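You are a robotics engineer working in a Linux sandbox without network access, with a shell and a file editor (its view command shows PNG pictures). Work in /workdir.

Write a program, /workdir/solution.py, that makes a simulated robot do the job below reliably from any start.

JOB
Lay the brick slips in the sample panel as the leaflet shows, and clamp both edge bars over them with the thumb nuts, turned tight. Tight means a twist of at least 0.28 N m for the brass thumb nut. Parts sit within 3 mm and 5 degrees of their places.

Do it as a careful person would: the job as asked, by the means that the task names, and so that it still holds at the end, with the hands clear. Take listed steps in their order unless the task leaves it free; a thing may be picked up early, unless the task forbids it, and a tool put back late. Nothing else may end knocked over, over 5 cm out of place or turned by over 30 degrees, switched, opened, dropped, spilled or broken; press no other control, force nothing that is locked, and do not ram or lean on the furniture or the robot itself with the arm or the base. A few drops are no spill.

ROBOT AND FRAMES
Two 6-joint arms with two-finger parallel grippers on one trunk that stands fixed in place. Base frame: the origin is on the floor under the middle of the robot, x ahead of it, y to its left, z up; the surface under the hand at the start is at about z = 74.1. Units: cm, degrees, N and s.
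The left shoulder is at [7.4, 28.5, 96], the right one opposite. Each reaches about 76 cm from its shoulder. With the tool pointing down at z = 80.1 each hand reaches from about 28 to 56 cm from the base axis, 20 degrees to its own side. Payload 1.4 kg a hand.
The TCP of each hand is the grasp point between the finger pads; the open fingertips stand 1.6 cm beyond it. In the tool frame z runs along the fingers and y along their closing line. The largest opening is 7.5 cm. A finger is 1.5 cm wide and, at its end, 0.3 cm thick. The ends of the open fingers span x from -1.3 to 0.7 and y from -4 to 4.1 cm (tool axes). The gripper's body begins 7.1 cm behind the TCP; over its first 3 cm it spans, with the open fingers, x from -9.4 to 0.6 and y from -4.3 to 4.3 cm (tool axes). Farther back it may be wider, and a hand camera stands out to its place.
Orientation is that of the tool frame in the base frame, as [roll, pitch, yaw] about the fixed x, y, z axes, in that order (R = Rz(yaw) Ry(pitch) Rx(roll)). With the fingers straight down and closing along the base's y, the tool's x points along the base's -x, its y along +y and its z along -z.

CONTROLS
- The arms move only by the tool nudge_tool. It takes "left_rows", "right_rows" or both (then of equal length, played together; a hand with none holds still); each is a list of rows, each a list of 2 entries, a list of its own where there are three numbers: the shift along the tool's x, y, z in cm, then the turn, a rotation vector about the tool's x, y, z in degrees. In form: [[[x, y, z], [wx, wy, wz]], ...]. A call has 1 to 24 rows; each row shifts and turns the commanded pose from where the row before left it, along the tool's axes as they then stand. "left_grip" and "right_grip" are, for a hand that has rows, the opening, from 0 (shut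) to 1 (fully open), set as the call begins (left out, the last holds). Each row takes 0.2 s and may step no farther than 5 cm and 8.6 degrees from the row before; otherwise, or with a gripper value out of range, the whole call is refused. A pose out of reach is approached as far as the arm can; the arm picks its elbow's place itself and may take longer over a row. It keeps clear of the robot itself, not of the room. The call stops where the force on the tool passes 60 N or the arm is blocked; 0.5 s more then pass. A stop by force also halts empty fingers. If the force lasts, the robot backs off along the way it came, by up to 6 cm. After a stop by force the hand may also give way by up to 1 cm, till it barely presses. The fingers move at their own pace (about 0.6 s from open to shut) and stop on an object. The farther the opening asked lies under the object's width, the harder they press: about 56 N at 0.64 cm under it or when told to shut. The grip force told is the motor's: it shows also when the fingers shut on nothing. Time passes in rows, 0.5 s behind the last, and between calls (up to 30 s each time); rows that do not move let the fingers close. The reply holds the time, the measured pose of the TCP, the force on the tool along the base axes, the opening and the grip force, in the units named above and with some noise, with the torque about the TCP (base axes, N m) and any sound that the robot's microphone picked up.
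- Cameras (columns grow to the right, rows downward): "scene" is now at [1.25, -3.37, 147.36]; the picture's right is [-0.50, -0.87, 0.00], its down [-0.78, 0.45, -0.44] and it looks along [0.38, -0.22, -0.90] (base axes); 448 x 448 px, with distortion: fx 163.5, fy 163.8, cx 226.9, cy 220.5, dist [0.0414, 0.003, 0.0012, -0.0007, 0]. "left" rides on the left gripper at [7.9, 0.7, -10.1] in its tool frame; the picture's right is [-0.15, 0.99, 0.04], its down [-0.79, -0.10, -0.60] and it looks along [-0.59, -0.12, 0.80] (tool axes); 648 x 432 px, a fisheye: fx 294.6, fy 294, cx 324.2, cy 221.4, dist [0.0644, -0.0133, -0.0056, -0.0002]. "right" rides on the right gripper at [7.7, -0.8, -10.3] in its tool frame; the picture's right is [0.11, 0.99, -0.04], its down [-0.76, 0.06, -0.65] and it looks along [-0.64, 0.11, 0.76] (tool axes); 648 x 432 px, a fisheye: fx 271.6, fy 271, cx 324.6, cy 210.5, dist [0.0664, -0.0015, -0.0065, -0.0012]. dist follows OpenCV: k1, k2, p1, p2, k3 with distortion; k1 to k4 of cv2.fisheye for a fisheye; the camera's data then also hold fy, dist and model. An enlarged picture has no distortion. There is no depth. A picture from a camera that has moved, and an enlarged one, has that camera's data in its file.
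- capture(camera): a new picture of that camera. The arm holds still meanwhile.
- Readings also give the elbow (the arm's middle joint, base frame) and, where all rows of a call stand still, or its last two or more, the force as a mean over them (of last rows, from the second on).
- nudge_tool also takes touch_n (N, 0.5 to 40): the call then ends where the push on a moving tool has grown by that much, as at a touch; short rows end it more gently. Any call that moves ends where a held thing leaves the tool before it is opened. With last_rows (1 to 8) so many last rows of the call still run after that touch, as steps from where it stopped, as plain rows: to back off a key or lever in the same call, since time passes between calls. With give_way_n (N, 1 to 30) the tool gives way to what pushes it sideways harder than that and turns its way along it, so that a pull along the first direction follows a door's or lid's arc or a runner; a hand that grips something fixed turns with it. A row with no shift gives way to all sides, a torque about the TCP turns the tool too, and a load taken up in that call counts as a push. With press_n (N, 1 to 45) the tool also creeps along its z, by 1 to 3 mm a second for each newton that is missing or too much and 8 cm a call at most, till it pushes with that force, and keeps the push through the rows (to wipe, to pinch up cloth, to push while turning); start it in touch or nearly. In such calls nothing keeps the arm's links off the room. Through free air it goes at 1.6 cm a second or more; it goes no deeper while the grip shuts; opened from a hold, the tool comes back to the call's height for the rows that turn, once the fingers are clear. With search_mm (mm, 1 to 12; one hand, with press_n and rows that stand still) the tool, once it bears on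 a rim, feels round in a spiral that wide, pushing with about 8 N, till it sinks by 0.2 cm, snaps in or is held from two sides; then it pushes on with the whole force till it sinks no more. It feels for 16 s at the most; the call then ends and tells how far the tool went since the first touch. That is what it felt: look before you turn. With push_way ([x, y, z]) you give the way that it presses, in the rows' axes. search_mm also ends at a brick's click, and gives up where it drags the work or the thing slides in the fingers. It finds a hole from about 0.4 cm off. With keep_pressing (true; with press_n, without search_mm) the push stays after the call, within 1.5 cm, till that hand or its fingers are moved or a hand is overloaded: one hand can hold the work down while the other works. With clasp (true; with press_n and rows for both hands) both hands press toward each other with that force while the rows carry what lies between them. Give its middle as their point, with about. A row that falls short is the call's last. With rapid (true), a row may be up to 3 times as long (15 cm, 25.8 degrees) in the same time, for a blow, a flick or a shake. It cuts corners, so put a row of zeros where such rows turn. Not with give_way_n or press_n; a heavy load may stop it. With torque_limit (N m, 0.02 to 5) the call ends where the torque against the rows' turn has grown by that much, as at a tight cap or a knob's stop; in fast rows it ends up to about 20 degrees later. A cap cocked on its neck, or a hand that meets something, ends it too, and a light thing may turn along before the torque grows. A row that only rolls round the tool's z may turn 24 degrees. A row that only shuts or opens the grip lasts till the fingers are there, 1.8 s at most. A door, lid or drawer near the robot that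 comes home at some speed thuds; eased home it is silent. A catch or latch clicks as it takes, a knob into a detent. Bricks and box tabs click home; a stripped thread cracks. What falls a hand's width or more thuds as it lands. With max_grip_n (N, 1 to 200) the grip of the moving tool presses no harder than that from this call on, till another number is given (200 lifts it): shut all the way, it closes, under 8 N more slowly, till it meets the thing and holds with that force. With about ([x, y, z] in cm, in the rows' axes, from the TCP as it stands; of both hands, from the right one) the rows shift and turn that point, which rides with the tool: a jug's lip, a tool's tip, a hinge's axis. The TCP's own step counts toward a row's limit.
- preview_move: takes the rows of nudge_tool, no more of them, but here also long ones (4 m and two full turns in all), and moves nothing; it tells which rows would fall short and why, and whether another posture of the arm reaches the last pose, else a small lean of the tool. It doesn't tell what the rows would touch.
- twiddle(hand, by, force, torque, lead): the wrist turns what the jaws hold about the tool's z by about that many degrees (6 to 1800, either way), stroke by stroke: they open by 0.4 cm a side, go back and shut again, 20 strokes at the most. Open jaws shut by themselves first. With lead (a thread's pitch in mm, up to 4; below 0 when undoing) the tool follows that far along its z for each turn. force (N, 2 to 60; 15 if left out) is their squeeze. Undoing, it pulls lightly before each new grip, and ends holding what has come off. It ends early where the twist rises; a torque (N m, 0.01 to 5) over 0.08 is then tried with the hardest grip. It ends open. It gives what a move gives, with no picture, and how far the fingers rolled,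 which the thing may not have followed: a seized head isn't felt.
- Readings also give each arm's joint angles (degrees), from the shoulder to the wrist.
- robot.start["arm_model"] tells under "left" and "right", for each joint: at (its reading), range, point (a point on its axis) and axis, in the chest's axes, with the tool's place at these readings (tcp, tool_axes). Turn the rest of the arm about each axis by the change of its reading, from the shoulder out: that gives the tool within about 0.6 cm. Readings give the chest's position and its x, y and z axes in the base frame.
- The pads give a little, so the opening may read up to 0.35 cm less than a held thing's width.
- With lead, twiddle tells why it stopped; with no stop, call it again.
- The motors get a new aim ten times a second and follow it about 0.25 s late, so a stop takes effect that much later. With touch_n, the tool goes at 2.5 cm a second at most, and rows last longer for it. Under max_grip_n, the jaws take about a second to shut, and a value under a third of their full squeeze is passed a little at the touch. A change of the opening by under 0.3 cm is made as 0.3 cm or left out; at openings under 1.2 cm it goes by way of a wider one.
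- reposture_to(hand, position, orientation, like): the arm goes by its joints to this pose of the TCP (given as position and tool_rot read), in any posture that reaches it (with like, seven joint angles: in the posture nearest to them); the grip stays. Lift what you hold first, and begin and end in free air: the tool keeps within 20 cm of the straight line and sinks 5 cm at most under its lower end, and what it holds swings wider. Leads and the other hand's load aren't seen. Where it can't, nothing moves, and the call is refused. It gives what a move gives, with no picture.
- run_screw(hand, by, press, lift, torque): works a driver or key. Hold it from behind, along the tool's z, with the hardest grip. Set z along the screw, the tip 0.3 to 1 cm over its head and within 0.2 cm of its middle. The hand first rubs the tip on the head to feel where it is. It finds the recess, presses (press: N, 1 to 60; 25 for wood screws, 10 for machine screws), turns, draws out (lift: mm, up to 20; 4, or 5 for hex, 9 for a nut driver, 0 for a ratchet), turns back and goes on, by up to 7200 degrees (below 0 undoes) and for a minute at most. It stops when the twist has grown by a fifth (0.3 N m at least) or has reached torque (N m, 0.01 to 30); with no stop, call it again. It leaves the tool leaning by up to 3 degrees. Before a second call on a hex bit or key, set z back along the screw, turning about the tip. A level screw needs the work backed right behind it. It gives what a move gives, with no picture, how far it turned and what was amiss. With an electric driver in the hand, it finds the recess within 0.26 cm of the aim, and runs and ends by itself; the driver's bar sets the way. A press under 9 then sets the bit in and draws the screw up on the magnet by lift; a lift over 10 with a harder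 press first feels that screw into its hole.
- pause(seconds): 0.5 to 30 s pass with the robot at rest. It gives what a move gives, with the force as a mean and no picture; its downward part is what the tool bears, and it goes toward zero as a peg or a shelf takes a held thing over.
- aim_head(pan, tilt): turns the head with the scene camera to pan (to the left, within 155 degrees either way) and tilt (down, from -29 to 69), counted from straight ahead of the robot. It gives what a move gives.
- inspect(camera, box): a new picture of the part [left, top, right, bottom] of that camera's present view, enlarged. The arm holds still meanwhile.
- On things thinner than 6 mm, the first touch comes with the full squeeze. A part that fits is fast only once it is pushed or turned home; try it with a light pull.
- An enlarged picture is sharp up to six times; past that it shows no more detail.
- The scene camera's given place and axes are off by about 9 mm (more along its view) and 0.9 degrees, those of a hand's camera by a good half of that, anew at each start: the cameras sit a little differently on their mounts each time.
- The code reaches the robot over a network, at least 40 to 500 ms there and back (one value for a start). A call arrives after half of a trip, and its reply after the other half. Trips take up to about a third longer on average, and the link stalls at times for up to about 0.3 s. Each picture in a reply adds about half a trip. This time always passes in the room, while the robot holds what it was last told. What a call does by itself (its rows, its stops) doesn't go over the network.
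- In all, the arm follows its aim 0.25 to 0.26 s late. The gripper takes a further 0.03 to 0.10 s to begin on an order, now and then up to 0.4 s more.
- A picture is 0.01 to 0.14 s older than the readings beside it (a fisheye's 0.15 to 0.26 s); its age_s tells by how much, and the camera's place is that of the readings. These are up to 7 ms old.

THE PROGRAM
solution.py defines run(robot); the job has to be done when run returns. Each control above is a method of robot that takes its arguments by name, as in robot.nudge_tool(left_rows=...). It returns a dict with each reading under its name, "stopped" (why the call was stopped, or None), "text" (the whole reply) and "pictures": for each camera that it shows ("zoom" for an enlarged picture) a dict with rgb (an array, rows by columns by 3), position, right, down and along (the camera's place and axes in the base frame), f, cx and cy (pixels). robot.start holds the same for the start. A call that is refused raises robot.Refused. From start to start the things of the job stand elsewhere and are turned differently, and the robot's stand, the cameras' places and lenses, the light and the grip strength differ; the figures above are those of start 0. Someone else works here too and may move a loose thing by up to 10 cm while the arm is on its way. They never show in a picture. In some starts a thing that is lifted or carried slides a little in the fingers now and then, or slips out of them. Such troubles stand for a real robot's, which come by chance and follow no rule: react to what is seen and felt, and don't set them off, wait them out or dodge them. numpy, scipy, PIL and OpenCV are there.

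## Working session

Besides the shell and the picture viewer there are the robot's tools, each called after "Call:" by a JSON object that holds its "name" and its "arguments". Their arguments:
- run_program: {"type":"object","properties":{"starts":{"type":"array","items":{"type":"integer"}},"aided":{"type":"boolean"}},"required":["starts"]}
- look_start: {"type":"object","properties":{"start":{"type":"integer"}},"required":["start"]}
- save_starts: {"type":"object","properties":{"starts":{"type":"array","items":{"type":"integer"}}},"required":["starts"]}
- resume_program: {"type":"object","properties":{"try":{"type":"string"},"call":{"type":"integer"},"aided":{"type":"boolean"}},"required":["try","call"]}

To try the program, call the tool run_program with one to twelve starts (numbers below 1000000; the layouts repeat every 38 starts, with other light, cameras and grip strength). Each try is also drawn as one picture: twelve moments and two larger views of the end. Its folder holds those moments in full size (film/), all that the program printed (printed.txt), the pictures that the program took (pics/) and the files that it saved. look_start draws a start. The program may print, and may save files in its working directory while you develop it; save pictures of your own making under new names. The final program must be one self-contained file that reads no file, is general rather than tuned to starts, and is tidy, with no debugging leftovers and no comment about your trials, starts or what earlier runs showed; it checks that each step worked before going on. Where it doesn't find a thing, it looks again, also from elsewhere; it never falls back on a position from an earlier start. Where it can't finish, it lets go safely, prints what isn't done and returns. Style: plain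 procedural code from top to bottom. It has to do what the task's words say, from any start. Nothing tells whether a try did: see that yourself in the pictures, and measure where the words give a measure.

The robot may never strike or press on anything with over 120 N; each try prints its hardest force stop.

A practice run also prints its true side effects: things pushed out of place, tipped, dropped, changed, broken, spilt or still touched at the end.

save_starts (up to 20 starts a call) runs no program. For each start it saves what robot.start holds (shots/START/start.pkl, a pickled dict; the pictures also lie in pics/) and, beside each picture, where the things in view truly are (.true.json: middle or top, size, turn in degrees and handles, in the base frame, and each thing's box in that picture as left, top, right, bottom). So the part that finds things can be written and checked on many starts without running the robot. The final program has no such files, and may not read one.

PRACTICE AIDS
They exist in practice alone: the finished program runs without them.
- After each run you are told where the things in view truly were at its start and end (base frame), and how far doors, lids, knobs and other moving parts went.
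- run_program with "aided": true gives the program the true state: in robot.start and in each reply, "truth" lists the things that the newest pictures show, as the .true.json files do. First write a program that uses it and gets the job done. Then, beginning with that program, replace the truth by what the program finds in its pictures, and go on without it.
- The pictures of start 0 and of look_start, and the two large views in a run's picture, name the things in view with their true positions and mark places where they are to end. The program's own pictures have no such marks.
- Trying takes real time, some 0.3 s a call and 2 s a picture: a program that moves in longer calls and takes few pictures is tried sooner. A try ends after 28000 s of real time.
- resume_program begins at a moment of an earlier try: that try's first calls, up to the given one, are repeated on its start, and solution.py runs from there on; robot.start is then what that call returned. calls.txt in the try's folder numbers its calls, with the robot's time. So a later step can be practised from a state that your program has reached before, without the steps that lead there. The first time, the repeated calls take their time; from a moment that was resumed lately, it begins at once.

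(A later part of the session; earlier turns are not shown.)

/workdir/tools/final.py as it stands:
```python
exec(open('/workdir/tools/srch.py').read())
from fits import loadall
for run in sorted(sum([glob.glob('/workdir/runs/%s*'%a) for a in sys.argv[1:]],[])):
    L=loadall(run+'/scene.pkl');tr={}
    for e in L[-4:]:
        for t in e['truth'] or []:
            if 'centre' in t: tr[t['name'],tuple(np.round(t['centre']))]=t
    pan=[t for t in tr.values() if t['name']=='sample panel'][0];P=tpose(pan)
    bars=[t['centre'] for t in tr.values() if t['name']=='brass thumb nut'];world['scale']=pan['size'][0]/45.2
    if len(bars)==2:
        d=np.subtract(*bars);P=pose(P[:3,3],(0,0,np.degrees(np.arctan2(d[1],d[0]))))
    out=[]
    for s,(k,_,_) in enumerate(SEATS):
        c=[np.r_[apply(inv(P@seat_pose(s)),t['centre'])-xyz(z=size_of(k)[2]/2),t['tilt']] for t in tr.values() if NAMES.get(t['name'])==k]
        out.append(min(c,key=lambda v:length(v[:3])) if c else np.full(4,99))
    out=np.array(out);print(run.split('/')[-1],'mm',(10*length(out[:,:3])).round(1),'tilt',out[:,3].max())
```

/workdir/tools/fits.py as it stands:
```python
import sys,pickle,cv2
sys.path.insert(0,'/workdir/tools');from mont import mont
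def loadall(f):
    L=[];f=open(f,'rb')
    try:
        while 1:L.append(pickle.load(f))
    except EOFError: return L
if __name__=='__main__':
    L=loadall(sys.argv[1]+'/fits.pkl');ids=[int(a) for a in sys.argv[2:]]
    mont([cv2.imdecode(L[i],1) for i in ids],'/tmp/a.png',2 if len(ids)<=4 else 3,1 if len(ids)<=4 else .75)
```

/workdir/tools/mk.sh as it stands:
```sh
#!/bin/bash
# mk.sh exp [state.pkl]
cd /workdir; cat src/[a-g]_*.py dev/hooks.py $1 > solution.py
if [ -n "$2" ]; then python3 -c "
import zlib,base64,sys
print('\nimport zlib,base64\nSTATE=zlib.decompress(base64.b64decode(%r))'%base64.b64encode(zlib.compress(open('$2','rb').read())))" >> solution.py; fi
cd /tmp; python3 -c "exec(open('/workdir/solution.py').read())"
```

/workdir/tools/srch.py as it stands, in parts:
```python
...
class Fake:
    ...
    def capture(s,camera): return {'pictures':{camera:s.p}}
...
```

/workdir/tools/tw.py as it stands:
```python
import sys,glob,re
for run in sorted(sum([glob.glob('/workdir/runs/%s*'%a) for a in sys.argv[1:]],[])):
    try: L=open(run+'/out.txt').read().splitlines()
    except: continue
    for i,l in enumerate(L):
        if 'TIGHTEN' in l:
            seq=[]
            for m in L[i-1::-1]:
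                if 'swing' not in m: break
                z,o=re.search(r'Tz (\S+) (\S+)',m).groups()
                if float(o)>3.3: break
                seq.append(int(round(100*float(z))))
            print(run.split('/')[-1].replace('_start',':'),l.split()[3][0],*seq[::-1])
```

```bash
cd /workdir && cat src/f_skills.py
```

```text
# ---------------------------------------------------------------- handling parts

FOUND = 0.42


def fit_panel(picture, hand, guess):
    """The panel's pose as this arm sees it. Glare may hide most of its edges: then it is enough
    that a wider search ends at the same pose."""
    near = apply(inv(guess), hand_pose(hand)[:3, 3])
    first, score = fit(picture, guess, panel_edges, (0.2, 0.2, 0.2, 0.4, 0.4, 0.5), near)
    if score > 0.3:
        return first
    panel, score = fit(picture, guess, panel_edges, (0.7, 0.7, 0.2, 0.4, 0.4, 1), near)
    if score < (0.2 if is_within(gap(first, panel), 0.1, 0.1, 0.3) else 0.33):
        raise Trouble("the panel is not where it was")
    return panel


def sight_part(robot, hand, part, shift, turn, other_guesses=()):
    """Brings a loose part's pose up to date from the hand's camera. On the panel it may lie aslant."""
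    picture, tilt = look(robot, hand), 0.4
    if part.get("perched") and part["kind"] != "thumb nut":
        tilt, other_guesses = 4, ground_under(part["pose"]) @ pose(xyz(z=(0.7, -0.7, 0.7)), xyz((-25, 0, 25)))
    spread = np.array([shift, shift, 0.15 + 0.2 * shift, tilt, tilt, turn])
    fits = []
    for widening in (1, 1.6, 2.5, 0.5):
        fits += [fit_part(picture, part["kind"], guess, widening * spread) for guess in (part["pose"], *other_guesses)]
        T, score = max(fits, key=lambda found: found[1])
        if score > 0.6:
            break
    part["pose"] = T
    if score < FOUND or is_seated(part):
        forget(part)
        raise Trouble(f"the {part['kind']} is not where it was")


def check_grip(hand, kind):
    """A nut on its rim may also be held by its faces."""
    widths = size_of(kind)[1:3 if kind == "thumb nut" else 2]
    if np.abs(arms[hand]["opening"] + 0.12 - widths).min() > 0.45:
        raise Trouble(f"the {kind} is not in the fingers")


def sight_load(robot, hand, high_up=False):
    """Measures how the part sits in the fingers. The smallest change that explains the picture
    is taken, the more so close to the panel: a turn between the pads first, then a slide. Gives
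    the picture, with the part masked."""
    load, picture = arms[hand]["load"], look(robot, hand)
    kind, pads = load["kind"], apply(inv(load["pose"]), FINGERTIP - (0, 0, 0.4))
    check_grip(hand, kind)
    changes = [((0.006, 0.003, 0.003, 0.05, 2, 0.05), 0), ((0.25, 0.05, 0.18, 0.4, 3, 0.3), 0.005 if high_up else 0.06),
               ((1.2, 0.1, 0.5, 1.5, 8, 0.5), 0.08)]
    if kind == "thumb nut":
        changes[1:] = [((0.2, 0.2, 0.05, 0.5, 0.5, 0), 0.04)]
    best, seen = 0.25, hand_pose(hand) @ load["pose"]
    foot_shows = seen[2, 3] > table_height() + 2 * world["scale"]
    for spread, margin in changes:
        T, score = fit_part(picture, kind, hand_pose(hand) @ load["pose"], spread, pads, foot_shows)
        if score > best + margin:
            best, seen = score, T
        if best > max(load["score"] - 0.12, 0.52) and (margin or not high_up):
            break
    if best < 0.3 and kind != "thumb nut":
        raise Trouble(f"the {kind} sits badly in the fingers")
    load.update(pose=inv(hand_pose(hand)) @ seen, score=max(load["score"], best))
    blot(picture, apply(seen, corners(kind)), 4)
    return picture


def approach(robot, hand, part, grip):
    """Brings the open hand just over a loose part, by sight. Tells whether the grip still suits:
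    the part may lie out of reach after all, and a nut on its rim, or upside down, which looks
    like upright from straight above."""
    expected, stances = part["pose"], []
    if part["kind"] == "thumb nut":
        on_rim = pose(turn=xyz(z=np.arange(0, 360, 20))) @ stance(90)
        stances = ground_under(expected) @ ([*on_rim, stance(180)] + [stance(0)] * (tipping(expected) == 90))

    def suits():
        return length(gap(expected, part["pose"])[3:]) < 15 and readings_for(hand, part["pose"] @ grip)[1] > 0.2

    travel(robot, hand, raised(expected @ grip, 6), opening_for(part["kind"]))
    sight_part(robot, hand, part, 0.8, 3, stances)
    if suits():
        move(robot, hand, raised(part["pose"] @ grip, 2.2))
        sight_part(robot, hand, part, 0.25, 1)
    return suits()


def grasp(robot, hand, part, grip):
    """Goes down round the part below the hand and shuts the fingers on it."""
    kind, goal = part["kind"], part["pose"] @ grip
    settle(robot, hand, raised(goal, 2.2), 0.25, 1.2, 1.5)
    move(robot, hand, goal, touch_n=25)
    for across in (0.6, 0.2 if kind == "thumb nut" else 0.35):
        too_low = max(gap(hand_pose(hand), goal)[2], 0)
        settle(robot, hand, raised(goal, -too_low - 0.15), across, 0.32, 2, 5)
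    if not is_within(gap(hand_pose(hand), raised(goal, -0.3)), 0.6, 0.65, 3):
        raise Trouble(f"the fingers do not get round the {kind}")
    set_opening(robot, hand, 0)
    check_grip(hand, kind)


def pick_up(robot, hand, part, grip):
    grasp(robot, hand, part, grip)
    held = inv(hand_pose(hand)) @ part["pose"]
    held[1, 3] = 0
    arms[hand]["load"] = {"kind": part["kind"], "pose": held, "score": 0, "stance": stance(tipping(part["pose"]))}
    forget(part)
    move(robot, hand, raised(hand_pose(hand), 4))
    sight_load(robot, hand, high_up=True)


def open_and_leave(robot, hand, width):
    """Takes the strain off the arm, opens just enough to let go, and rises."""
    send(robot, hand, [arms[hand]["read"]] * 5, width + 0.45)
    arms[hand]["load"] = None
    move(robot, hand, raised(hand_pose(hand), 5.5))


def line_up(robot, hand, panel, target, across):
    """Brings the held part to a pose in free air, given in the panel's frame, by sight. Gives
    the panel's pose as last seen."""
    load = arms[hand]["load"]
    move(robot, hand, panel @ target @ inv(load["pose"]))
    for _ in range(4):
        panel = fit_panel(sight_load(robot, hand), hand, panel)
        miss = gap(hand_pose(hand) @ load["pose"], panel @ target)
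        if is_within(miss, across, 0.4, 3) and abs(miss[5]) * size_of(load["kind"])[0] < 100 * across:
            break
        settle(robot, hand, panel @ target @ inv(load["pose"]), 0.8 * across, 0.33, 0.6, 4)
    return panel


def carry_over(robot, hand, target):
    """Brings the held part well above a pose in the panel's frame. Gives the panel's pose as seen."""
    load = arms[hand]["load"]
    travel(robot, hand, world["panel"] @ raised(target, 3.8) @ inv(load["pose"]))
    panel = fit_panel(sight_load(robot, hand, high_up=True), hand, world["panel"])
    settle(robot, hand, panel @ raised(target, 3.8) @ inv(load["pose"]), 0.25, 0.9, 1)
    return panel


def sight_seated(robot, hand, kind, panel, target, doubt):
    """Looks at a part just let go. Gives the panel's pose, the part's pose on it, and whether
    resting on the pocket's rim explains the picture better, by doubt, than lying flat."""
    picture = look(robot, hand)
    around = dict(picture, usable=picture["usable"].copy())
    blot(around, apply(panel @ target, corners(kind, 0.3)), 2)
    panel = fit_panel(around, hand, panel)
    stances = [(np.eye(4), 0)]
    for out in [(1, 0, 0), (-1, 0, 0), (0, 1, 0), (0, -1, 0)] * (kind != "edge bar"):
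        slope = np.degrees(0.74 / abs(size_of(kind) @ out))
        stances.append((pose(0.42 * np.array(out) + (0, 0, 0.37), slope * np.cross(out, (0, 0, 1))), doubt))
    fits = [fit_part(picture, kind, panel @ target @ stance, (0.1, 0.1, 0.02, 0.1, 0.1, 0.6), loose=False) for stance, _ in stances]
    best = np.argmax([score - handicap for (_, score), (_, handicap) in zip(fits, stances)])
    if fits[best][1] < 0.3:
        raise Trouble(f"the {kind} is not seen in its place")
    return panel, inv(panel) @ fits[best][0], best > 0


def bed_in(robot, hand, seat, panel, target, grip):
    """Rubs a slip to and fro under the fingertips, which takes it off its pocket's rim, and checks
    that a slip or bar lies flat in its seat."""
    kind, T, way = SEATS[seat][0], target, (panel @ target)[:3, 0]
    touch = raised(grip, size_of(kind)[2] - apply(grip, FINGERTIP)[2])
    for doubt in (0.12, 0.18, 0.25):
        if kind != "edge bar":
            set_opening(robot, hand, 0)
            draw(robot, hand, panel @ T @ touch, [far * way / length(way) for far in (0.8, -1.6)])
        panel, T, perched = sight_seated(robot, hand, kind, panel, target, doubt)
        if not perched:
            world["seated"][seat] = T
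            return
        way = gap(panel @ T, panel @ target)[:3] * [1, 1, 0]
    raise Trouble(f"the {kind} rests on the rim of its pocket")


def seat_load(robot, hand, seat, target):
    """Lowers the held slip or bar into its seat and lets go. Where it doesn't go in, the aim is
    moved along its length, which the camera measures worst."""
    load = arms[hand]["load"]
    kind, panel = load["kind"], carry_over(robot, hand, target)
    mouth, across = (2.35, 0.1) if kind == "edge bar" else (1.3, 0.14)
    for along in (0, 0, 0.25, -0.25, 0, 0.5, -0.5):
        aim = target @ pose(xyz(along))
        panel = line_up(robot, hand, panel, raised(aim, mouth), across)
        # With a deep grip the fingertips come down on the ribs before the slip reaches the floor.
        tips = apply(inv(load["pose"]), finger_points(0))[:, 2].min()
        rest = 0 if kind == "edge bar" else max(0.75 * world["scale"] - tips, 0)
        for above in [*np.linspace(mouth, rest - 0.1, round(2 * mouth) + 1)[1:], rest - 0.1]:
            goal = panel @ raised(aim, above) @ inv(load["pose"])
            if not move(robot, hand, goal, touch_n=25) or gap(goal, hand_pose(hand))[2] > 0.7:
                break
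        panel = fit_panel(sight_load(robot, hand), hand, panel)
        miss = apply(inv(panel @ target) @ hand_pose(hand) @ load["pose"], corners(kind)[:4]) - corners(kind)[:4]
        if miss[:, 2].max() < rest + 0.35 and np.abs(miss[:, :2].mean(0)).max() < 0.35 + abs(along):
            break
    else:
        move(robot, hand, raised(hand_pose(hand), 4))
        raise Trouble(f"the {kind} does not go into its place")
    open_and_leave(robot, hand, size_of(kind)[1])
    bed_in(robot, hand, seat, panel, target, inv(load["pose"]))


def set_down(robot, hand, spot):
    """Puts the held part on a free spot of the table."""
    load = arms[hand]["load"]
    travel(robot, hand, raised(spot, 4) @ inv(load["pose"]))
    check_grip(hand, load["kind"])
    with suppress(Trouble):
        sight_load(robot, hand)
    move(robot, hand, raised(spot, 1.5) @ inv(load["pose"]))
    move(robot, hand, raised(spot, -0.3) @ inv(load["pose"]), touch_n=25)
    world["parts"].append({"kind": load["kind"], "pose": ground_under(spot) @ stance(tipping(spot))})
    open_and_leave(robot, hand, size_of(load["kind"])[1] + 1)


def draw(robot, hand, touch, shifts, force=7):
    """Presses the shut fingers down at a pose, draws them along and rises. Gives how far they went."""
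    arm, ramp = arms[hand], 1 + force // 2
    move(robot, hand, raised(touch, 1.2))
    move(robot, hand, raised(touch, -0.2), touch_n=25)
    going = send(robot, hand, [arm["aim"]] * ramp, push=xyz(z=-force))
    for shift in shifts:
        aims = [pose(share * shift) @ arm["aim"] for share in np.linspace(0, 1, int(5 + length(shift) / 0.7))]
        going = going and send(robot, hand, aims, push=force * (0.6 * shift / length(shift) - xyz(z=1)))
    send(robot, hand, [arm["aim"]] * ramp)
    gone = apply(hand_pose(hand) - touch, FINGERTIP) * [1, 1, 0]
    move(robot, hand, raised(hand_pose(hand), 5.5))
    return gone


def slide(robot, hand, part, press, shift):
    """Draws a part over the table under the shut fingers, if it lies as expected. Where they might
    slip off it, they go only a little way."""
    expected = part["pose"]
    travel(robot, hand, raised(expected @ press, 5), 0)
    sight_part(robot, hand, part, 0.8, 3)
    before = part["pose"]
    if length(gap(expected, before)[3:]) > 15:
        return
    force = 7 if slant(before @ press) < 35 else 14 + 2 * world["failures"]
    if slant(before @ press) > PAD_TILT + 3:
        shift = shift * 1.5 / length(shift)
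    drawn = dict(part, pose=pose(draw(robot, hand, before @ press, [shift], force)) @ before)
    sight_part(robot, hand, drawn, 1.0, 8)
    part["pose"] = drawn["pose"]
    if length(gap(before, part["pose"])[:2]) < 0.3 * length(shift):
        raise Trouble(f"the {part['kind']} does not slide")


# ---------------------------------------------------------------- the thumb nuts

# The twist that counts as tight and the twist aimed at, in N m beyond that of a nut running free.
TIGHT, TWIST_AIM = 0.3, 0.4
# The least and the most turning that brings a nut down on its bar.
NUT_RUN = (1100, 2900)
NUT_GRIP = tip_pose((-0.25, 0, 0.65))


def round_nut(hand, nut, turns):
    """The hand's poses round a nut at these angles."""
    return nut @ pose(turn=xyz(z=turns)) @ inv(arms[hand]["load"]["pose"])


def widest_stroke(hand, nut, grip):
    """The longest run of angles, clockwise, through which the hand turns easily round a nut.
    Where it begins, the hand also has to get well above the stud."""
    turns = np.arange(360, -180, -6)
    low, high = (strain(hand, raised(nut, above) @ pose(turn=xyz(z=turns)) @ grip, opening_for("thumb nut")) for above in (0.4, 3))
    windows = [slice(first, first + count) for first in range(60) for count in (25, 21, 17, 13, 9, 5)]
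    costs = [low[window].max() + min(high[window.start], 9) + 150 / len(low[window]) for window in windows]
    return turns[windows[np.argmin(costs)]]


def swing(robot, hand, nut, turns, opening, **options):
    aims = link_poses(hand, readings_for(hand, round_nut(hand, nut, turns))[0])[-1]
    return send(robot, hand, aims, opening, **options)


def start_nut(robot, hand, seat, turns):
    """Sets the held nut on its stud and turns it until a light pull does not lift it off. Gives
    the pose of its seat as this arm sees it."""
    arm, target = arms[hand], seat_pose(seat) @ pose(turn=(0, 0, turns[0]))
    panel = carry_over(robot, hand, target)
    for aside in [(0, 0)] * 3 + [(0.25, 0), (-0.25, 0), (0, 0.25), (0, -0.25)]:
        panel = line_up(robot, hand, panel, pose((*aside, 1.6)) @ target, 0.12)
        nut = panel @ pose(xyz(*aside)) @ seat_pose(seat)
        for above in (1.1, 0.8, 0.55, 0.3):
            move(robot, hand, round_nut(hand, raised(nut, above), turns[0]), touch_n=25)
            height = gap(nut, hand_pose(hand) @ arm["load"]["pose"])[2]
            if above + 0.3 < height < 1.25:
                break
        swing(robot, hand, raised(nut, height), turns, 0, push=xyz(z=-2.5), torque_limit=0.4)
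        pressed = hand_pose(hand) @ arm["load"]["pose"]
        send(robot, hand, [raised(arm["read"], 0.6)] * 8, push=xyz(z=6.5))
        rise = gap(pressed, hand_pose(hand) @ arm["load"]["pose"])[2]
        send(robot, hand, [arm["read"]] * 4)
        if rise < 0.6 and length(gap(nut, pressed)[:2]) < 0.85:
            return panel @ seat_pose(seat)
        swing(robot, hand, raised(nut, 2.2), np.r_[[turns[-1]] * 3, turns[::-1]], 0)
    raise Trouble("the thumb nut does not take the thread")


def fresh_grip(robot, hand, nut, turns):
    """Opens round a nut, turns back to the start of the stroke, shuts again and takes up the play."""
    now = turns[length(gap(hand_pose(hand), round_nut(hand, nut, turns))[:, 3:]).argmin()]
    easing = np.sin(np.linspace(0, np.pi / 2, int(5 + (turns[0] - now) / 14))) ** 2
    set_opening(robot, hand, opening_for("thumb nut"))
    swing(robot, hand, nut, now + (turns[0] - now) * easing, opening_for("thumb nut"), rapid=True)
    settle(robot, hand, round_nut(hand, nut, turns[0]), 0.4, 0.45, 3, 3)
    swing(robot, hand, nut, turns[0] - np.r_[0, 0, 0, 0, 3], 0)
    check_grip(hand, "thumb nut")


def tighten(robot, hand, nut, turns, running):
    """Turns a nut on in small steps until the twist is reached. Pads that slip on its rim bite
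    again a little farther on. Tells whether it is tight."""
    fresh_grip(robot, hand, nut, turns)
    twists = [0, 0]
    for turn in np.arange(turns[0] - 5, max(turns[-1], turns[0] - 60), -2.5):
        swing(robot, hand, nut, [turn], 0)
        twists.append(arms[hand]["twist"] - running)
        steady = np.convolve(twists, np.ones(3) / 3, "valid")
        runs_free = len(steady) > 4 and steady.max() < 0.1
        if steady[-1] > TWIST_AIM or runs_free:
            break
    return steady.max() > TIGHT


def run_down(robot, hand, seat, nut, turns, turned):
    """Runs a nut, already turned so far, down its stud stroke by stroke and turns it tight."""
    arm, running = arms[hand], []
    arm["load"] = {"kind": "thumb nut", "pose": inv(NUT_GRIP)}
    part = {"kind": "thumb nut", "pose": world["panel"] @ seat_pose(seat)}
    world["parts"].append(part)
    try:
        for turned in range(turned, NUT_RUN[1], np.ptp(turns)):
            fresh_grip(robot, hand, nut, turns)
            if turned < NUT_RUN[0]:
                free = swing(robot, hand, nut, turns[2::2], 0, torque_limit=0.35, rapid=True)
            else:
                free = swing(robot, hand, nut, turns[1:], 0, torque_limit=0.22)
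            if free and arm["twist"] < np.median(running + [arm["twist"]]) + 0.12:
                running.append(arm["twist"])
            elif tighten(robot, hand, nut, turns, np.median(running or [0.1])):
                forget(part)
                world["seated"][seat] = seat_pose(seat)
                return
        raise Trouble("the thumb nut does not come tight")
    finally:
        open_and_leave(robot, hand, opening_for("thumb nut"))


def screw_on(robot, hand, seat):
    """Screws the held nut onto its stud."""
    load = arms[hand]["load"]
    load["pose"] = pose(load["pose"][:3, 3]) @ DOWN
    turns = widest_stroke(hand, world["panel"] @ seat_pose(seat), inv(load["pose"]))
    run_down(robot, hand, seat, start_nut(robot, hand, seat, turns), turns, np.ptp(turns))


def finish_in_place(robot, hand, seat, target, grip):
    """Goes back to a part that lies at its seat, and beds it in or turns it tight."""
    kind = SEATS[seat][0]
    if kind == "thumb nut":
        turns = widest_stroke(hand, world["panel"] @ seat_pose(seat), NUT_GRIP)
        target, grip = seat_pose(seat), pose(turn=(0, 0, turns[0])) @ NUT_GRIP
    travel(robot, hand, raised(world["panel"] @ target @ grip, 5.5), opening_for(kind))
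    panel = fit_panel(look(robot, hand), hand, world["panel"])
    if kind == "thumb nut":
        for above in (3, 0.3):
            settle(robot, hand, raised(panel @ target @ grip, above), 0.3, 0.5, 2)
        run_down(robot, hand, seat, panel @ target, turns, NUT_RUN[0])
    else:
        bed_in(robot, hand, seat, panel, target, grip)
```

```bash
cd /workdir && tools/mk.sh exp/u.py && wc -l solution.py && cat exp/u.py && cat tools/ev.sh && ls runs | tail -30
```

```text
2030 solution.py

_run=run
def run(robot): _run(Spy(robot))
#!/bin/bash
# ev.sh RUNNO starts...
r=$1; shift
for s in "$@"; do echo == $s; grep -hE "TIGHTEN|TROUBLE|STOP|SOUND|PERCHED|RETURNED|SLID" /workdir/runs/${r}_start$s/out.txt | grep -v "torque grew\|in seat_one" | sed 's/out of reach, approached as far as the arm can//; s/; the commanded.*//' | cut -c1-140 | head -${N:-24}; done
050_start18
051_start19
051_start25
051_start27
051_start28
051_start29
051_start30
051_start31
051_start35
051_start36
051_start37
052_start25
053_start25
054_start101
054_start25
054_start53
054_start56
054_start60
054_start74
055_start101
056_start101
056_start120
056_start133
056_start147
056_start160
056_start178
056_start56
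056_start60
057_start101
058_start101
```

Call:
{"name": "run_program", "arguments": {"starts": [101,205,218,231,244,257], "aided": true}}

```text
start 101: the program ran to its end; ended at 1337 s after 776 calls; force stops 0; side effects: none; picture: runs/059_start101/film.png
truly, at the start (base frame, cm): sample panel middle [44.7, -20.5, 76.5], turned -93.0 degrees; yellow brick slip middle [38.3, 26.3, 74.9], turned 87.0 degrees; yellow brick slip middle [35.9, -50.3, 74.9], turned 3.0 degrees; red brick slip middle [40.6, 10.3, 74.9], turned -1.0 degrees; red brick slip middle [38.6, -62.7, 74.9], turned 1.0 degrees; brown half slip middle [67.2, 7.6, 74.9], turned 138.0 degrees; brown half slip middle [50.6, 27.6, 74.9], turned 114.0 degrees; brown half slip middle [63.7, -54.5, 74.9], turned -90.0 degrees; brown half slip middle [53.3, -53.2, 74.9], turned -169.0 degrees; edge bar middle [30.1, -5.1, 74.6], turned -2.0 degrees; edge bar middle [28.6, -32.7, 74.6], turned -4.0 degrees; brass thumb nut middle [61.9, -7.6, 74.9], turned 124.0 degrees; brass thumb nut middle [59.3, -26.2, 74.9], turned 140.0 degrees
truly, at the end (base frame, cm): sample panel middle [44.7, -20.5, 76.5], turned -92.0 degrees; yellow brick slip middle [45.2, -9.8, 76.2], turned 88.0 degrees; yellow brick slip middle [44.3, -31.4, 76.2], turned 88.0 degrees; red brick slip middle [37.6, -20.3, 76.2], turned 87.0 degrees; red brick slip middle [51.8, -20.9, 76.2], turned 87.0 degrees; brown half slip middle [52.4, -4.6, 76.2], turned 88.0 degrees; brown half slip middle [38.4, -4.1, 76.2], turned 88.0 degrees; brown half slip middle [36.9, -36.5, 76.2], turned -92.0 degrees; brown half slip middle [51.1, -37.0, 76.2], turned 88.0 degrees; edge bar middle [43.8, -43.0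, 77.5], turned -93.0 degrees; edge bar middle [45.7, 1.9, 77.5], turned 88.0 degrees; brass thumb nut middle [45.7, 1.9, 78.8], turned -80.0 degrees; brass thumb nut middle [43.8, -43.0, 78.8], turned -90.0 degrees; cross screwdriver middle [39.9, 59.2, 75.6], turned 38.0 degrees
The panel is laid and both thumb nuts are tight.

start 205: the program ran to its end; ended at 1331 s after 731 calls; force stops 0; side effects: none; picture: runs/059_start205/film.png
truly, at the start (base frame, cm): sample panel middle [45.7, -20.7, 75.5], turned 102.0 degrees; yellow brick slip middle [41.0, 8.5, 74.1], turned 11.0 degrees; yellow brick slip middle [43.7, 18.2, 74.1], turned 16.0 degrees; red brick slip middle [39.1, -60.9, 74.1], turned -30.0 degrees; red brick slip middle [44.0, -48.5, 74.1], turned 9.0 degrees; brown half slip middle [54.0, 29.6, 74.1], turned 168.0 degrees; brown half slip middle [32.5, 27.6, 74.1], turned -85.0 degrees; brown half slip middle [72.0, -42.2, 74.1], turned -92.0 degrees; brown half slip middle [62.7, -53.7, 74.1], turned 177.0 degrees; edge bar middle [28.4, -9.9, 73.8], turned 11.0 degrees; edge bar middle [30.5, -32.7, 73.8], turned -2.0 degrees; brass thumb nut middle [63.9, 11.0, 74.1], turned 0.0 degrees; brass thumb nut middle [60.6, -43.9, 74.1], turned -98.0 degrees; fence nut middle [41.8, 42.5, 74.1], turned -56.0 degrees; cross screwdriver middle [24.3, 51.9, 74.9], turned 77.0 degrees; fence nut middle [43.7, 50.2, 74.1], turned -108.0 degrees
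truly, at the end (base frame, cm): sample panel middle [45.7, -20.7, 75.5], turned 102.0 degrees; yellow brick slip middle [47.8, -30.3, 75.2], turned -78.0 degrees; yellow brick slip middle [43.6, -10.9, 75.2], turned -78.0 degrees; red brick slip middle [39.3, -22.1, 75.2], turned 102.0 degrees; red brick slip middle [52.0, -19.3, 75.2], turned -78.0 degrees; brown half slip middle [49.0, -4.8, 75.2], turned 102.0 degrees; brown half slip middle [36.2, -7.5, 75.2], turned -78.0 degrees; brown half slip middle [55.1, -33.9, 75.2], turned -78.0 degrees; brown half slip middle [42.4, -36.6, 75.2], turned 102.0 degrees; edge bar middle [41.4, -0.6, 76.5], turned 102.0 degrees; edge bar middle [50.0, -40.8, 76.5], turned 102.0 degrees; brass thumb nut middle [41.4, -0.5, 77.7], turned -35.0 degrees; brass thumb nut middle [50.0, -40.8, 77.7], turned 82.0 degrees; cross screwdriver middle [24.3, 51.9, 74.9], turned 77.0 degrees
The panel is laid and both thumb nuts are tight.

start 218: the program ran to its end; ended at 1450 s after 734 calls; force stops 0; side effects: none; picture: runs/059_start218/film.png
truly, at the start (base frame, cm): sample panel middle [38.6, -23.7, 76.7], turned -83.0 degrees; yellow brick slip middle [21.6, 24.2, 75.1], turned 71.0 degrees; yellow brick slip middle [33.7, -54.1, 75.1], turned 4.0 degrees; red brick slip middle [27.7, 5.7, 75.1], turned 4.0 degrees; red brick slip middle [37.7, -64.2, 75.1], turned 22.0 degrees; brown half slip middle [60.4, 4.4, 75.1], turned 47.0 degrees; brown half slip middle [43.3, 29.2, 75.1], turned -42.0 degrees; brown half slip middle [58.6, -49.2, 75.1], turned -172.0 degrees; brown half slip middle [58.8, -64.7, 75.1], turned 38.0 degrees; edge bar middle [22.0, -13.4, 74.9], turned 6.0 degrees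; edge bar middle [25.4, -36.8, 74.9], turned 7.0 degrees; brass thumb nut middle [58.7, -23.1, 75.2], turned 22.0 degrees; brass thumb nut middle [58.5, -34.6, 75.2], turned -128.0 degrees; fence nut middle [35.3, 37.7, 75.1], turned -79.0 degrees; handle knob middle [46.7, 39.7, 76.8], turned -72.0 degrees; fence nut middle [32.8, 45.1, 75.1], turned -120.0 degrees
truly, at the end (base frame, cm): sample panel middle [38.6, -23.7, 76.7], turned -83.0 degrees; yellow brick slip middle [37.3, -13.1, 76.4], turned -83.0 degrees; yellow brick slip middle [39.8, -34.2, 76.4], turned -83.0 degrees; red brick slip middle [45.5, -23.0, 76.4], turned 97.0 degrees; red brick slip middle [31.8, -24.6, 76.4], turned 97.0 degrees; brown half slip middle [47.3, -38.7, 76.4], turned -83.0 degrees; brown half slip middle [30.0, -8.8, 76.4], turned -83.0 degrees; brown half slip middle [33.5, -40.3, 76.4], turned 97.0 degrees; brown half slip middle [43.7, -7.0, 76.4], turned -83.0 degrees; edge bar middle [36.1, -1.9, 77.7], turned -83.0 degrees; edge bar middle [41.1, -45.6, 77.7], turned 97.0 degrees; brass thumb nut middle [36.1, -1.8, 79.0], turned 112.0 degrees; brass thumb nut middle [41.2, -45.6, 79.0], turned 131.0 degrees; cross screwdriver middle [20.6, 46.2, 75.8], turned 44.0 degrees; fence nut middle [32.8, 45.1, 75.1], turned -120.0 degrees; jig plate middle [27.4, 77.7, 75.9], turned -83.0 degrees
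The panel is laid and both thumb nuts are tight.

start 231: the program ran to its end; ended at 1332 s after 701 calls; force stops 0; side effects: none; picture: runs/059_start231/film.png
truly, at the start (base frame, cm): sample panel middle [38.4, -14.8, 75.8], turned -95.0 degrees; yellow brick slip middle [33.3, 24.9, 74.4], turned -7.0 degrees; yellow brick slip middle [28.5, -45.0, 74.4], turned 8.0 degrees; red brick slip middle [34.3, 15.9, 74.4], turned -12.0 degrees; red brick slip middle [29.4, -61.2, 74.4], turned 142.0 degrees; brown half slip middle [57.2, 7.5, 74.4], turned -113.0 degrees; brown half slip middle [34.4, 36.2, 74.4], turned -109.0 degrees; brown half slip middle [59.3, -42.6, 74.4], turned 7.0 degrees; brown half slip middle [52.2, -57.6, 74.4], turned -150.0 degrees; edge bar middle [24.8, -1.5, 74.1], turned -5.0 degrees; edge bar middle [21.9, -25.5, 74.1], turned -5.0 degrees; brass thumb nut middle [52.1, 17.8, 74.4], turned -47.0 degrees; brass thumb nut middle [36.4, -50.8, 74.4], turned 133.0 degrees; leaflet middle [68.6, -17.3, 86.3], turned -95.0 degrees; fence nut middle [46.3, 46.8, 74.3], turned -141.0 degrees
truly, at the end (base frame, cm): sample panel middle [38.4, -14.8, 75.8], turned -95.0 degrees; yellow brick slip middle [39.2, -4.4, 75.6], turned -95.0 degrees; yellow brick slip middle [37.5, -25.3, 75.6], turned 85.0 degrees; red brick slip middle [31.5, -14.3, 75.6], turned -94.0 degrees; red brick slip middle [45.2, -15.3, 75.6], turned -95.0 degrees; brown half slip middle [46.5, 0.4, 75.6], turned 85.0 degrees; brown half slip middle [32.7, 1.4, 75.6], turned 85.0 degrees; brown half slip middle [30.2, -30.0, 75.6], turned 85.0 degrees; brown half slip middle [43.9, -31.1, 75.6], turned -94.0 degrees; edge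 bar middle [36.5, -36.6, 76.9], turned -95.0 degrees; edge bar middle [40.1, 6.9, 76.9], turned 86.0 degrees; brass thumb nut middle [40.1, 6.9, 78.2], turned -68.0 degrees; brass thumb nut middle [36.6, -36.6, 78.2], turned 172.0 degrees; cross screwdriver middle [38.7, 62.4, 75.1], turned 82.0 degrees
The panel is laid and both thumb nuts are tight.

start 244: the program ran to its end; ended at 1473 s after 815 calls; force stops 0; side effects: none; picture: runs/059_start244/film.png
truly, at the start (base frame, cm): sample panel middle [36.3, -10.1, 76.2], turned -87.0 degrees; yellow brick slip middle [37.0, 17.5, 74.7], turned -176.0 degrees; yellow brick slip middle [25.7, 34.1, 74.7], turned -124.0 degrees; red brick slip middle [26.6, -46.2, 74.7], turned 89.0 degrees; red brick slip middle [58.8, -49.1, 74.7], turned -175.0 degrees; brown half slip middle [54.0, 21.7, 74.7], turned -114.0 degrees; brown half slip middle [43.9, 36.9, 74.7], turned 52.0 degrees; brown half slip middle [47.6, -37.2, 74.7], turned -173.0 degrees; brown half slip middle [62.9, -29.9, 74.7], turned 84.0 degrees; edge bar middle [19.3, 5.0, 74.5], turned 8.0 degrees; edge bar middle [21.2, -20.2, 74.5], turned 4.0 degrees; brass thumb nut middle [62.9, 32.1, 74.7], turned -5.0 degrees; brass thumb nut middle [40.0, -47.8, 74.7], turned 41.0 degrees; fence nut middle [36.0, 51.9, 74.7], turned -59.0 degrees; fence nut middle [34.9, 58.3, 74.7], turned -46.0 degrees; handle knob middle [48.6, 52.1, 76.3], turned -143.0 degrees
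truly, at the end (base frame, cm): sample panel middle [36.2, -10.1, 76.2], turned -87.0 degrees; yellow brick slip middle [35.7, 0.3, 75.9], turned 93.0 degrees; yellow brick slip middle [36.7, -20.3, 75.9], turned 93.0 degrees; red brick slip middle [29.5, -10.4, 75.9], turned -87.0 degrees; red brick slip middle [43.0, -9.7, 75.9], turned -87.0 degrees; brown half slip middle [28.6, 5.0, 75.9], turned -87.0 degrees; brown half slip middle [42.2, 5.8, 75.9], turned -87.0 degrees; brown half slip middle [30.3, -25.9, 75.9], turned -87.0 degrees; brown half slip middle [43.8, -25.1, 75.9], turned -87.0 degrees; edge bar middle [35.0, 11.4, 77.2], turned 93.0 degrees; edge bar middle [37.4, -31.5, 77.2], turned 93.0 degrees; brass thumb nut middle [35.1, 11.3, 78.5], turned -117.0 degrees; brass thumb nut middle [37.4, -31.5, 78.5], turned 140.0 degrees; cross screwdriver middle [28.3, 61.8, 75.5], turned 87.0 degrees; fence nut middle [34.9, 58.3, 74.7], turned -46.0 degrees; fence nut middle [36.0, 51.9, 74.7], turned -59.0 degrees
The panel is laid and both thumb nuts are tight.

start 257: the program ran to its end; ended at 1286 s after 748 calls; force stops 0; side effects: none; picture: runs/059_start257/film.png
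truly, at the start (base frame, cm): sample panel middle [46.6, -13.2, 75.7], turned -90.0 degrees; yellow brick slip middle [38.7, 32.8, 74.4], turned -110.0 degrees; yellow brick slip middle [41.1, -44.1, 74.4], turned 17.0 degrees; red brick slip middle [47.8, 16.2, 74.4], turned 9.0 degrees; red brick slip middle [42.4, -59.6, 74.4], turned -76.0 degrees; brown half slip middle [63.9, 22.0, 74.4], turned 105.0 degrees; brown half slip middle [58.2, 34.8, 74.4], turned -104.0 degrees; brown half slip middle [65.2, -43.3, 74.4], turned 24.0 degrees; brown half slip middle [69.2, -52.1, 74.4], turned -97.0 degrees; edge bar middle [30.7, -1.1, 74.1], turned -1.0 degrees; edge bar middle [32.2, -22.9, 74.1], turned 5.0 degrees; brass thumb nut middle [64.8, -18.6, 74.4], turned 165.0 degrees; brass thumb nut middle [61.1, -13.7, 74.4], turned 62.0 degrees
truly, at the end (base frame, cm): sample panel middle [46.6, -13.1, 75.7], turned -90.0 degrees; yellow brick slip middle [46.5, -3.5, 75.5], turned 90.0 degrees; yellow brick slip middle [46.7, -22.7, 75.5], turned 91.0 degrees; red brick slip middle [52.9, -13.1, 75.5], turned 91.0 degrees; red brick slip middle [40.2, -13.1, 75.5], turned 90.0 degrees; brown half slip middle [52.8, 1.3, 75.5], turned 90.0 degrees; brown half slip middle [40.1, 1.3, 75.5], turned -90.0 degrees; brown half slip middle [40.4, -27.6, 75.5], turned 91.0 degrees; brown half slip middle [52.9, -27.4, 75.5], turned 90.0 degrees; edge bar middle [46.5, 6.9, 76.7], turned 90.0 degrees; edge bar middle [46.7, -33.1, 76.7], turned -90.0 degrees; brass thumb nut middle [46.5, 6.8, 77.8], turned 3.0 degrees; brass thumb nut middle [46.7, -33.1, 77.8], turned 61.0 degrees; cross screwdriver middle [27.6, 57.9, 75.3], turned 84.0 degrees
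The panel is laid and both thumb nuts are tight.
```

```bash
cd /workdir && python3 tools/final.py 059; tools/ev.sh 059 101 205 218 231 244 257; python3 tools/tw.py 059 | cut -c1-200
```

```text
059_start101 mm [1.8 1.8 1.7 1.7 1.4 1.7 1.6 2.  1.4 1.3 1.2 1.1] tilt 0.0
059_start205 mm [1.4 1.6 1.3 1.2 1.2 1.1 1.1 1.1 1.9 1.9 1.8 1.9] tilt 0.0
059_start218 mm [0.9 1.2 1.3 1.7 1.  0.8 1.2 2.  0.9 1.3 0.9 0.9] tilt 0.0
059_start231 mm [1.2 1.2 1.3 1.1 1.6 1.3 1.2 1.4 2.  1.3 1.5 1.4] tilt 0.0
059_start244 mm [1.2 1.2 0.6 1.  0.9 0.5 1.1 0.3 0.8 1.3 1.1 1.1] tilt 0.0
059_start257 mm [0.8 0.8 0.7 1.2 1.1 1.1 0.7 1.5 1.1 1.1 0.7 0.3] tilt 0.0
== 101
[371 t622] SLID right half slip 10 [-12.   0.   0.] [ 50.6 -55. ]
[572 t964] TIGHTEN False 9 0.08 0.18
[589 t984] TIGHTEN True 13 0.08 0.66
[768 t1322] TIGHTEN True 16 0.055 0.59
== 205
[370 t634] SLID right half slip 10 [-7.05 -9.71  0.  ] [ 64.26 -54.08]
[379 t650] SLID right half slip 9 [-12.   0.   0.] [ 51.83 -54.03]
[413 t699] PERCHED [ 0.29  0.1   0.37  0.01 -4.73 -0.15] true [-0.1  -0.04  0.1   0.  ]
[606 t1075] TIGHTEN True 7 0.06 0.49
[723 t1316] TIGHTEN True 8 0.07 0.53
== 218
[119 t255] SLID left yellow slip 10 [ 7.96 -0.84  0.  ] [27.28 23.27]
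[242 t462] PERCHED [ 0.11  0.08  0.37  0.   -2.1  -0.13] true [ 0.15 -0.07  0.07  0.  ]
[392 t728] SLID right half slip 10 [-9.53  5.5   0.  ] [ 48.85 -59.29]
[610 t1174] TIGHTEN True 8 0.06 0.52
[726 t1433] TIGHTEN True 8 0.07 0.58
== 231
[458 t809] SLID right edge bar 10 [ 1.25 11.93  0.  ] [ 23.62 -13.23]
[596 t1099] TIGHTEN True 15 0.1 0.55
[693 t1317] TIGHTEN True 10 0.09 0.66
== 244
[291 t512] PERCHED [-0.33  0.04  0.37  0.02  4.57  0.26] true [-0.16 -0.02  0.04  0.  ]
[380 t650] PERCHED [ 0.02 -0.17  0.34 -7.39  0.   -0.02] true [ 0.03 -0.06  0.04  0.  ]
[405 t700] SLID right half slip 10 [-7.61 -2.47  0.  ] [ 55.72 -34.14]
[457 t787] SLID right edge bar 10 [ -0. -12.   0.] [ 21.08 -33.99]
[467 t806] SLID right edge bar 10 [ 3.72 -3.35  0.  ] [ 25.59 -37.45]
[507 t870] SLID left edge bar 11 [ 0. 12.  0.] [19.11 16.69]
[516 t887] SLID left edge bar 9 [ 6.   10.39  0.  ] [25.36 27.45]
[707 t1243] TIGHTEN True 6 0.09 0.58
[807 t1459] TIGHTEN True 7 0.095 0.68
== 257
[261 t440] PERCHED [-0.23 -0.07  0.36 -0.02  4.9  -0.45] true [ 0.09 -0.1   0.06  0.  ]
[327 t548] SLID left half slip 10 [-10.76   2.29   0.  ] [53.34 23.85]
[382 t630] SLID right half slip 10 [-11.74   2.49   0.  ] [ 57.75 -50.01]
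[391 t644] SLID right half slip 9 [-4.57  2.03  0.  ] [ 53.18 -48.18]
[613 t1013] TIGHTEN True 9 0.065 0.61
[740 t1272] TIGHTEN True 8 0.09 0.51
059:101 F 29 20 17 15 16 18
059:101 T 34 35 31 27 17 16 17 23 33 50 66
059:101 T 37 50 45 40 39 22 21 10 17 25 56 51 59
059:205 T 35 40 54 49
059:205 T 31 46 40 55 53
059:218 T 21 28 37 49 49 52
059:218 T 24 36 39 45 58
059:231 T 32 33 43 32 20 17 13 21 46 39 58 52 55
059:231 T 9 22 29 48 44 46 54 66
059:244 T 38 59 46 58
059:244 T 37 40 52 53 68
059:257 T 38 38 43 38 53 61
059:257 T 26 40 51 46 51
```

View /workdir/runs/059_start244/film.png

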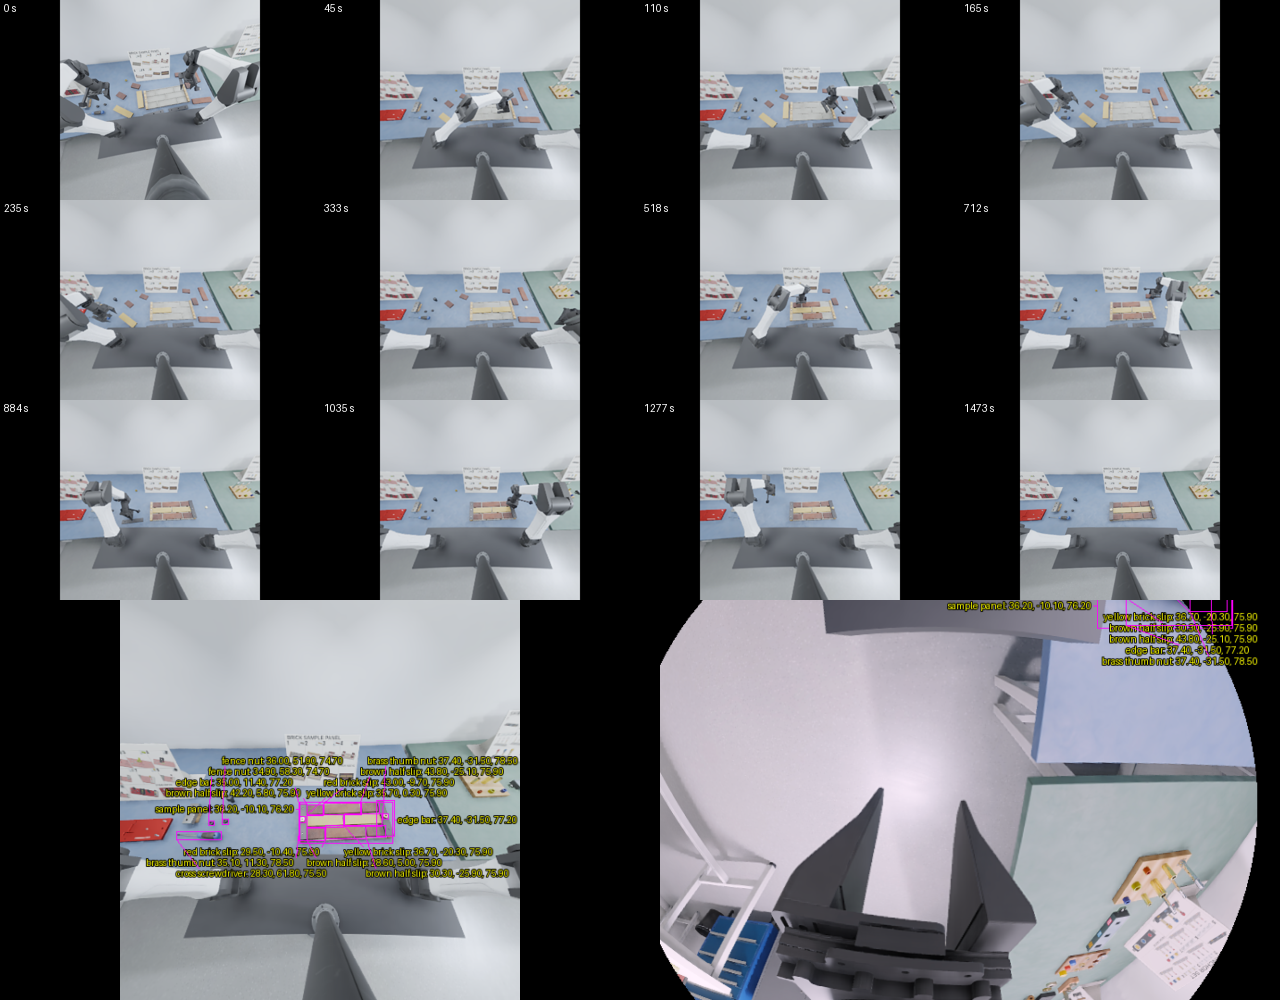

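```bash
cd /workdir && ls runs/059_start244/pics | head -12; ls runs/059_start244; cat runs/059_start244/pics/$(ls runs/059_start244/pics | grep zoom | grep json | head -1) | head -30; ls pics | head -30; ls shots | wc -l
```

```text
000_left.json
000_left.png
000_right.json
000_right.png
000_scene.json
000_scene.png
008_zoom.json
008_zoom.png
009_zoom.json
009_zoom.png
010_zoom.json
010_zoom.png
calls.txt
cases.pkl
film
film.png
fits.pkl
nutcases.pkl
out.txt
pics
printed.txt
scene.pkl
solution.py
states.pkl.gz
{"position": [2.71, -0.01, 147.85], "right": [-0.0013, -1.0, 0.0], "down": [-0.8656, 0.0011, -0.5007], "along": [0.5007, -0.0006, -0.8656], "f": 548.5, "cx": 697.2, "cy": 189.7, "age_s": 0.037}40
```

```bash
cd /workdir && cat > /tmp/leaf.py <<'E'
import glob,json,numpy as np,cv2,re,os
# find hand-camera pictures that show the leaflet best, rectify
import sys
fs=sorted(glob.glob('runs/05[1469]_start*'))
ims=[]
for d in fs:
    f=sorted(glob.glob(d+'/film/*'))
    print(d,len(f),f[-1] if f else None, cv2.imread(f[-1]).shape if f else None)
E
python3 /tmp/leaf.py | head -5; ls runs/059_start244/film; cat layouts.txt | head -10; ls runs | head -30
```

```text
runs/051_start19 12 runs/051_start19/film/11_1226s.png (400, 640, 3)
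runs/051_start25 12 runs/051_start25/film/11_1658s.png (400, 640, 3)
runs/051_start27 12 runs/051_start27/film/11_1212s.png (400, 640, 3)
runs/051_start28 12 runs/051_start28/film/11_1289s.png (400, 640, 3)
runs/051_start29 12 runs/051_start29/film/11_1430s.png (400, 640, 3)
00_0s.png
01_45s.png
02_110s.png
03_165s.png
04_235s.png
05_333s.png
06_518s.png
07_712s.png
08_884s.png
09_1035s.png
10_1277s.png
11_1473s.png
-- 0
   sample p [43.6, 20.1, 4.2] [74.1, 78.3] [([38.7, -32.9], -103.0)]
   yellow b [18.7, 5.5, 1.4] [74.1, 75.5] [([39.0, 1.1], -132.0), ([29.7, -61.9], -6.0)]
   red bric [18.7, 5.5, 1.4] [74.1, 75.5] [([41.2, 16.2], 177.0), ([25.8, -73.3], 147.0)]
   brown ha [8.9, 5.5, 1.4] [74.1, 75.5] [([52.3, -0.8], 161.0), ([55.7, 10.6], 46.0), ([54.4, -76.7], -28.0), ([50.4, -65.8], -140.0)]
   edge bar [3.7, 19.3, 1.0] [74.1, 75.1] [([24.2, -14.0], -14.0), ([23.4, -35.7], -15.0)]
   brass th [2.5, 2.5, 1.4] [74.1, 75.5] [([53.1, -49.5], 83.0), ([56.9, -16.5], 111.0)]
   other [('fence nut', [48.9, 30.4]), ('cross screwdriver', [36.0, 39.8])]
-- 1
   sample p [48.7, 22.4, 4.7] [74.5, 79.2] [([42.6, -17.7], -84.0)]
002_start1
004_start1
005_start0
005_start2
005_start3
005_start4
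005_start5
005_start6
006_start1
007_start1
007_start21
007_start3
008_start21
009_start1
009_start21
009_start3
010_start1
010_start2
011_start3
012_start3
013_start3
014_start3
015_start3
016_start3
017_start3
018_start3
019_start3
020_start0
020_start3
021_start0
```

```bash
cd /workdir && cat > solution.py <<'E'
import cv2, numpy as np
def run(robot):
    r = robot.aim_head(pan=-12, tilt=42)
    r = robot.capture(camera="scene")
    panel = [t for t in r["truth"] if "panel" in str(t.get("name"))]
    for i, t in enumerate(r["truth"]):
        if "leaflet" in str(t.get("name")):
            box = t.get("box") or t.get("boxes")
            if isinstance(box, dict): box = box["scene"]
            l, tp, rr, b = box
            z = robot.inspect(camera="scene", box=[int(max(l - 4, 0)), int(max(tp - 4, 0)), int(min(rr + 4, 447)), int(min(b + 4, 447))])
            cv2.imwrite(f"leaf{i}.png", z["pictures"]["zoom"]["rgb"][..., ::-1])
E
ls shots/1 shots/1/pics; head -c 900 shots/1/pics/000_scene.true.json
```

```text
shots/1:
pics
start.pkl

shots/1/pics:
000_left.json
000_left.png
000_left.true.json
000_right.json
000_right.png
000_right.true.json
000_scene.json
000_scene.png
000_scene.true.json
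{"time_s": 0.0, "things": [{"name": "sample panel", "centre": [42.6, -17.7, 76.9], "size": [48.7, 22.4, 4.7], "yaw": -84.0, "tilt": 0, "foot_top_z": [74.5, 79.2], "box": [188, 192, 288, 249]}, {"name": "yellow brick slip", "centre": [34.6, 29.2, 75.3], "size": [20.9, 6.1, 1.6], "yaw": 86.0, "tilt": 0, "foot_top_z": [74.5, 76.1], "box": [117, 237, 166, 255]}, {"name": "yellow brick slip", "centre": [38.9, -58.4, 75.3], "size": [20.9, 6.1, 1.6], "yaw": 16.0, "tilt": 0, "foot_top_z": [74.5, 76.1], "box": [294, 197, 305, 213]}, {"name": "red brick slip", "centre": [33.5, 13.3, 75.3], "size": [20.9, 6.1, 1.6], "yaw": -1.0, "tilt": 0, "foot_top_z": [74.5, 76.1], "box": [170, 223, 184, 265]}, {"name": "red brick slip", "centre": [39.3, -47.7, 75.3], "size": [20.9, 6.1, 1.6], "yaw": -1.0, "tilt": 0, "foot_top_z": [74.5, 76.1], "box": [279, 198, 304, 234]}, {"name": "brown half slip", "centre": [
```

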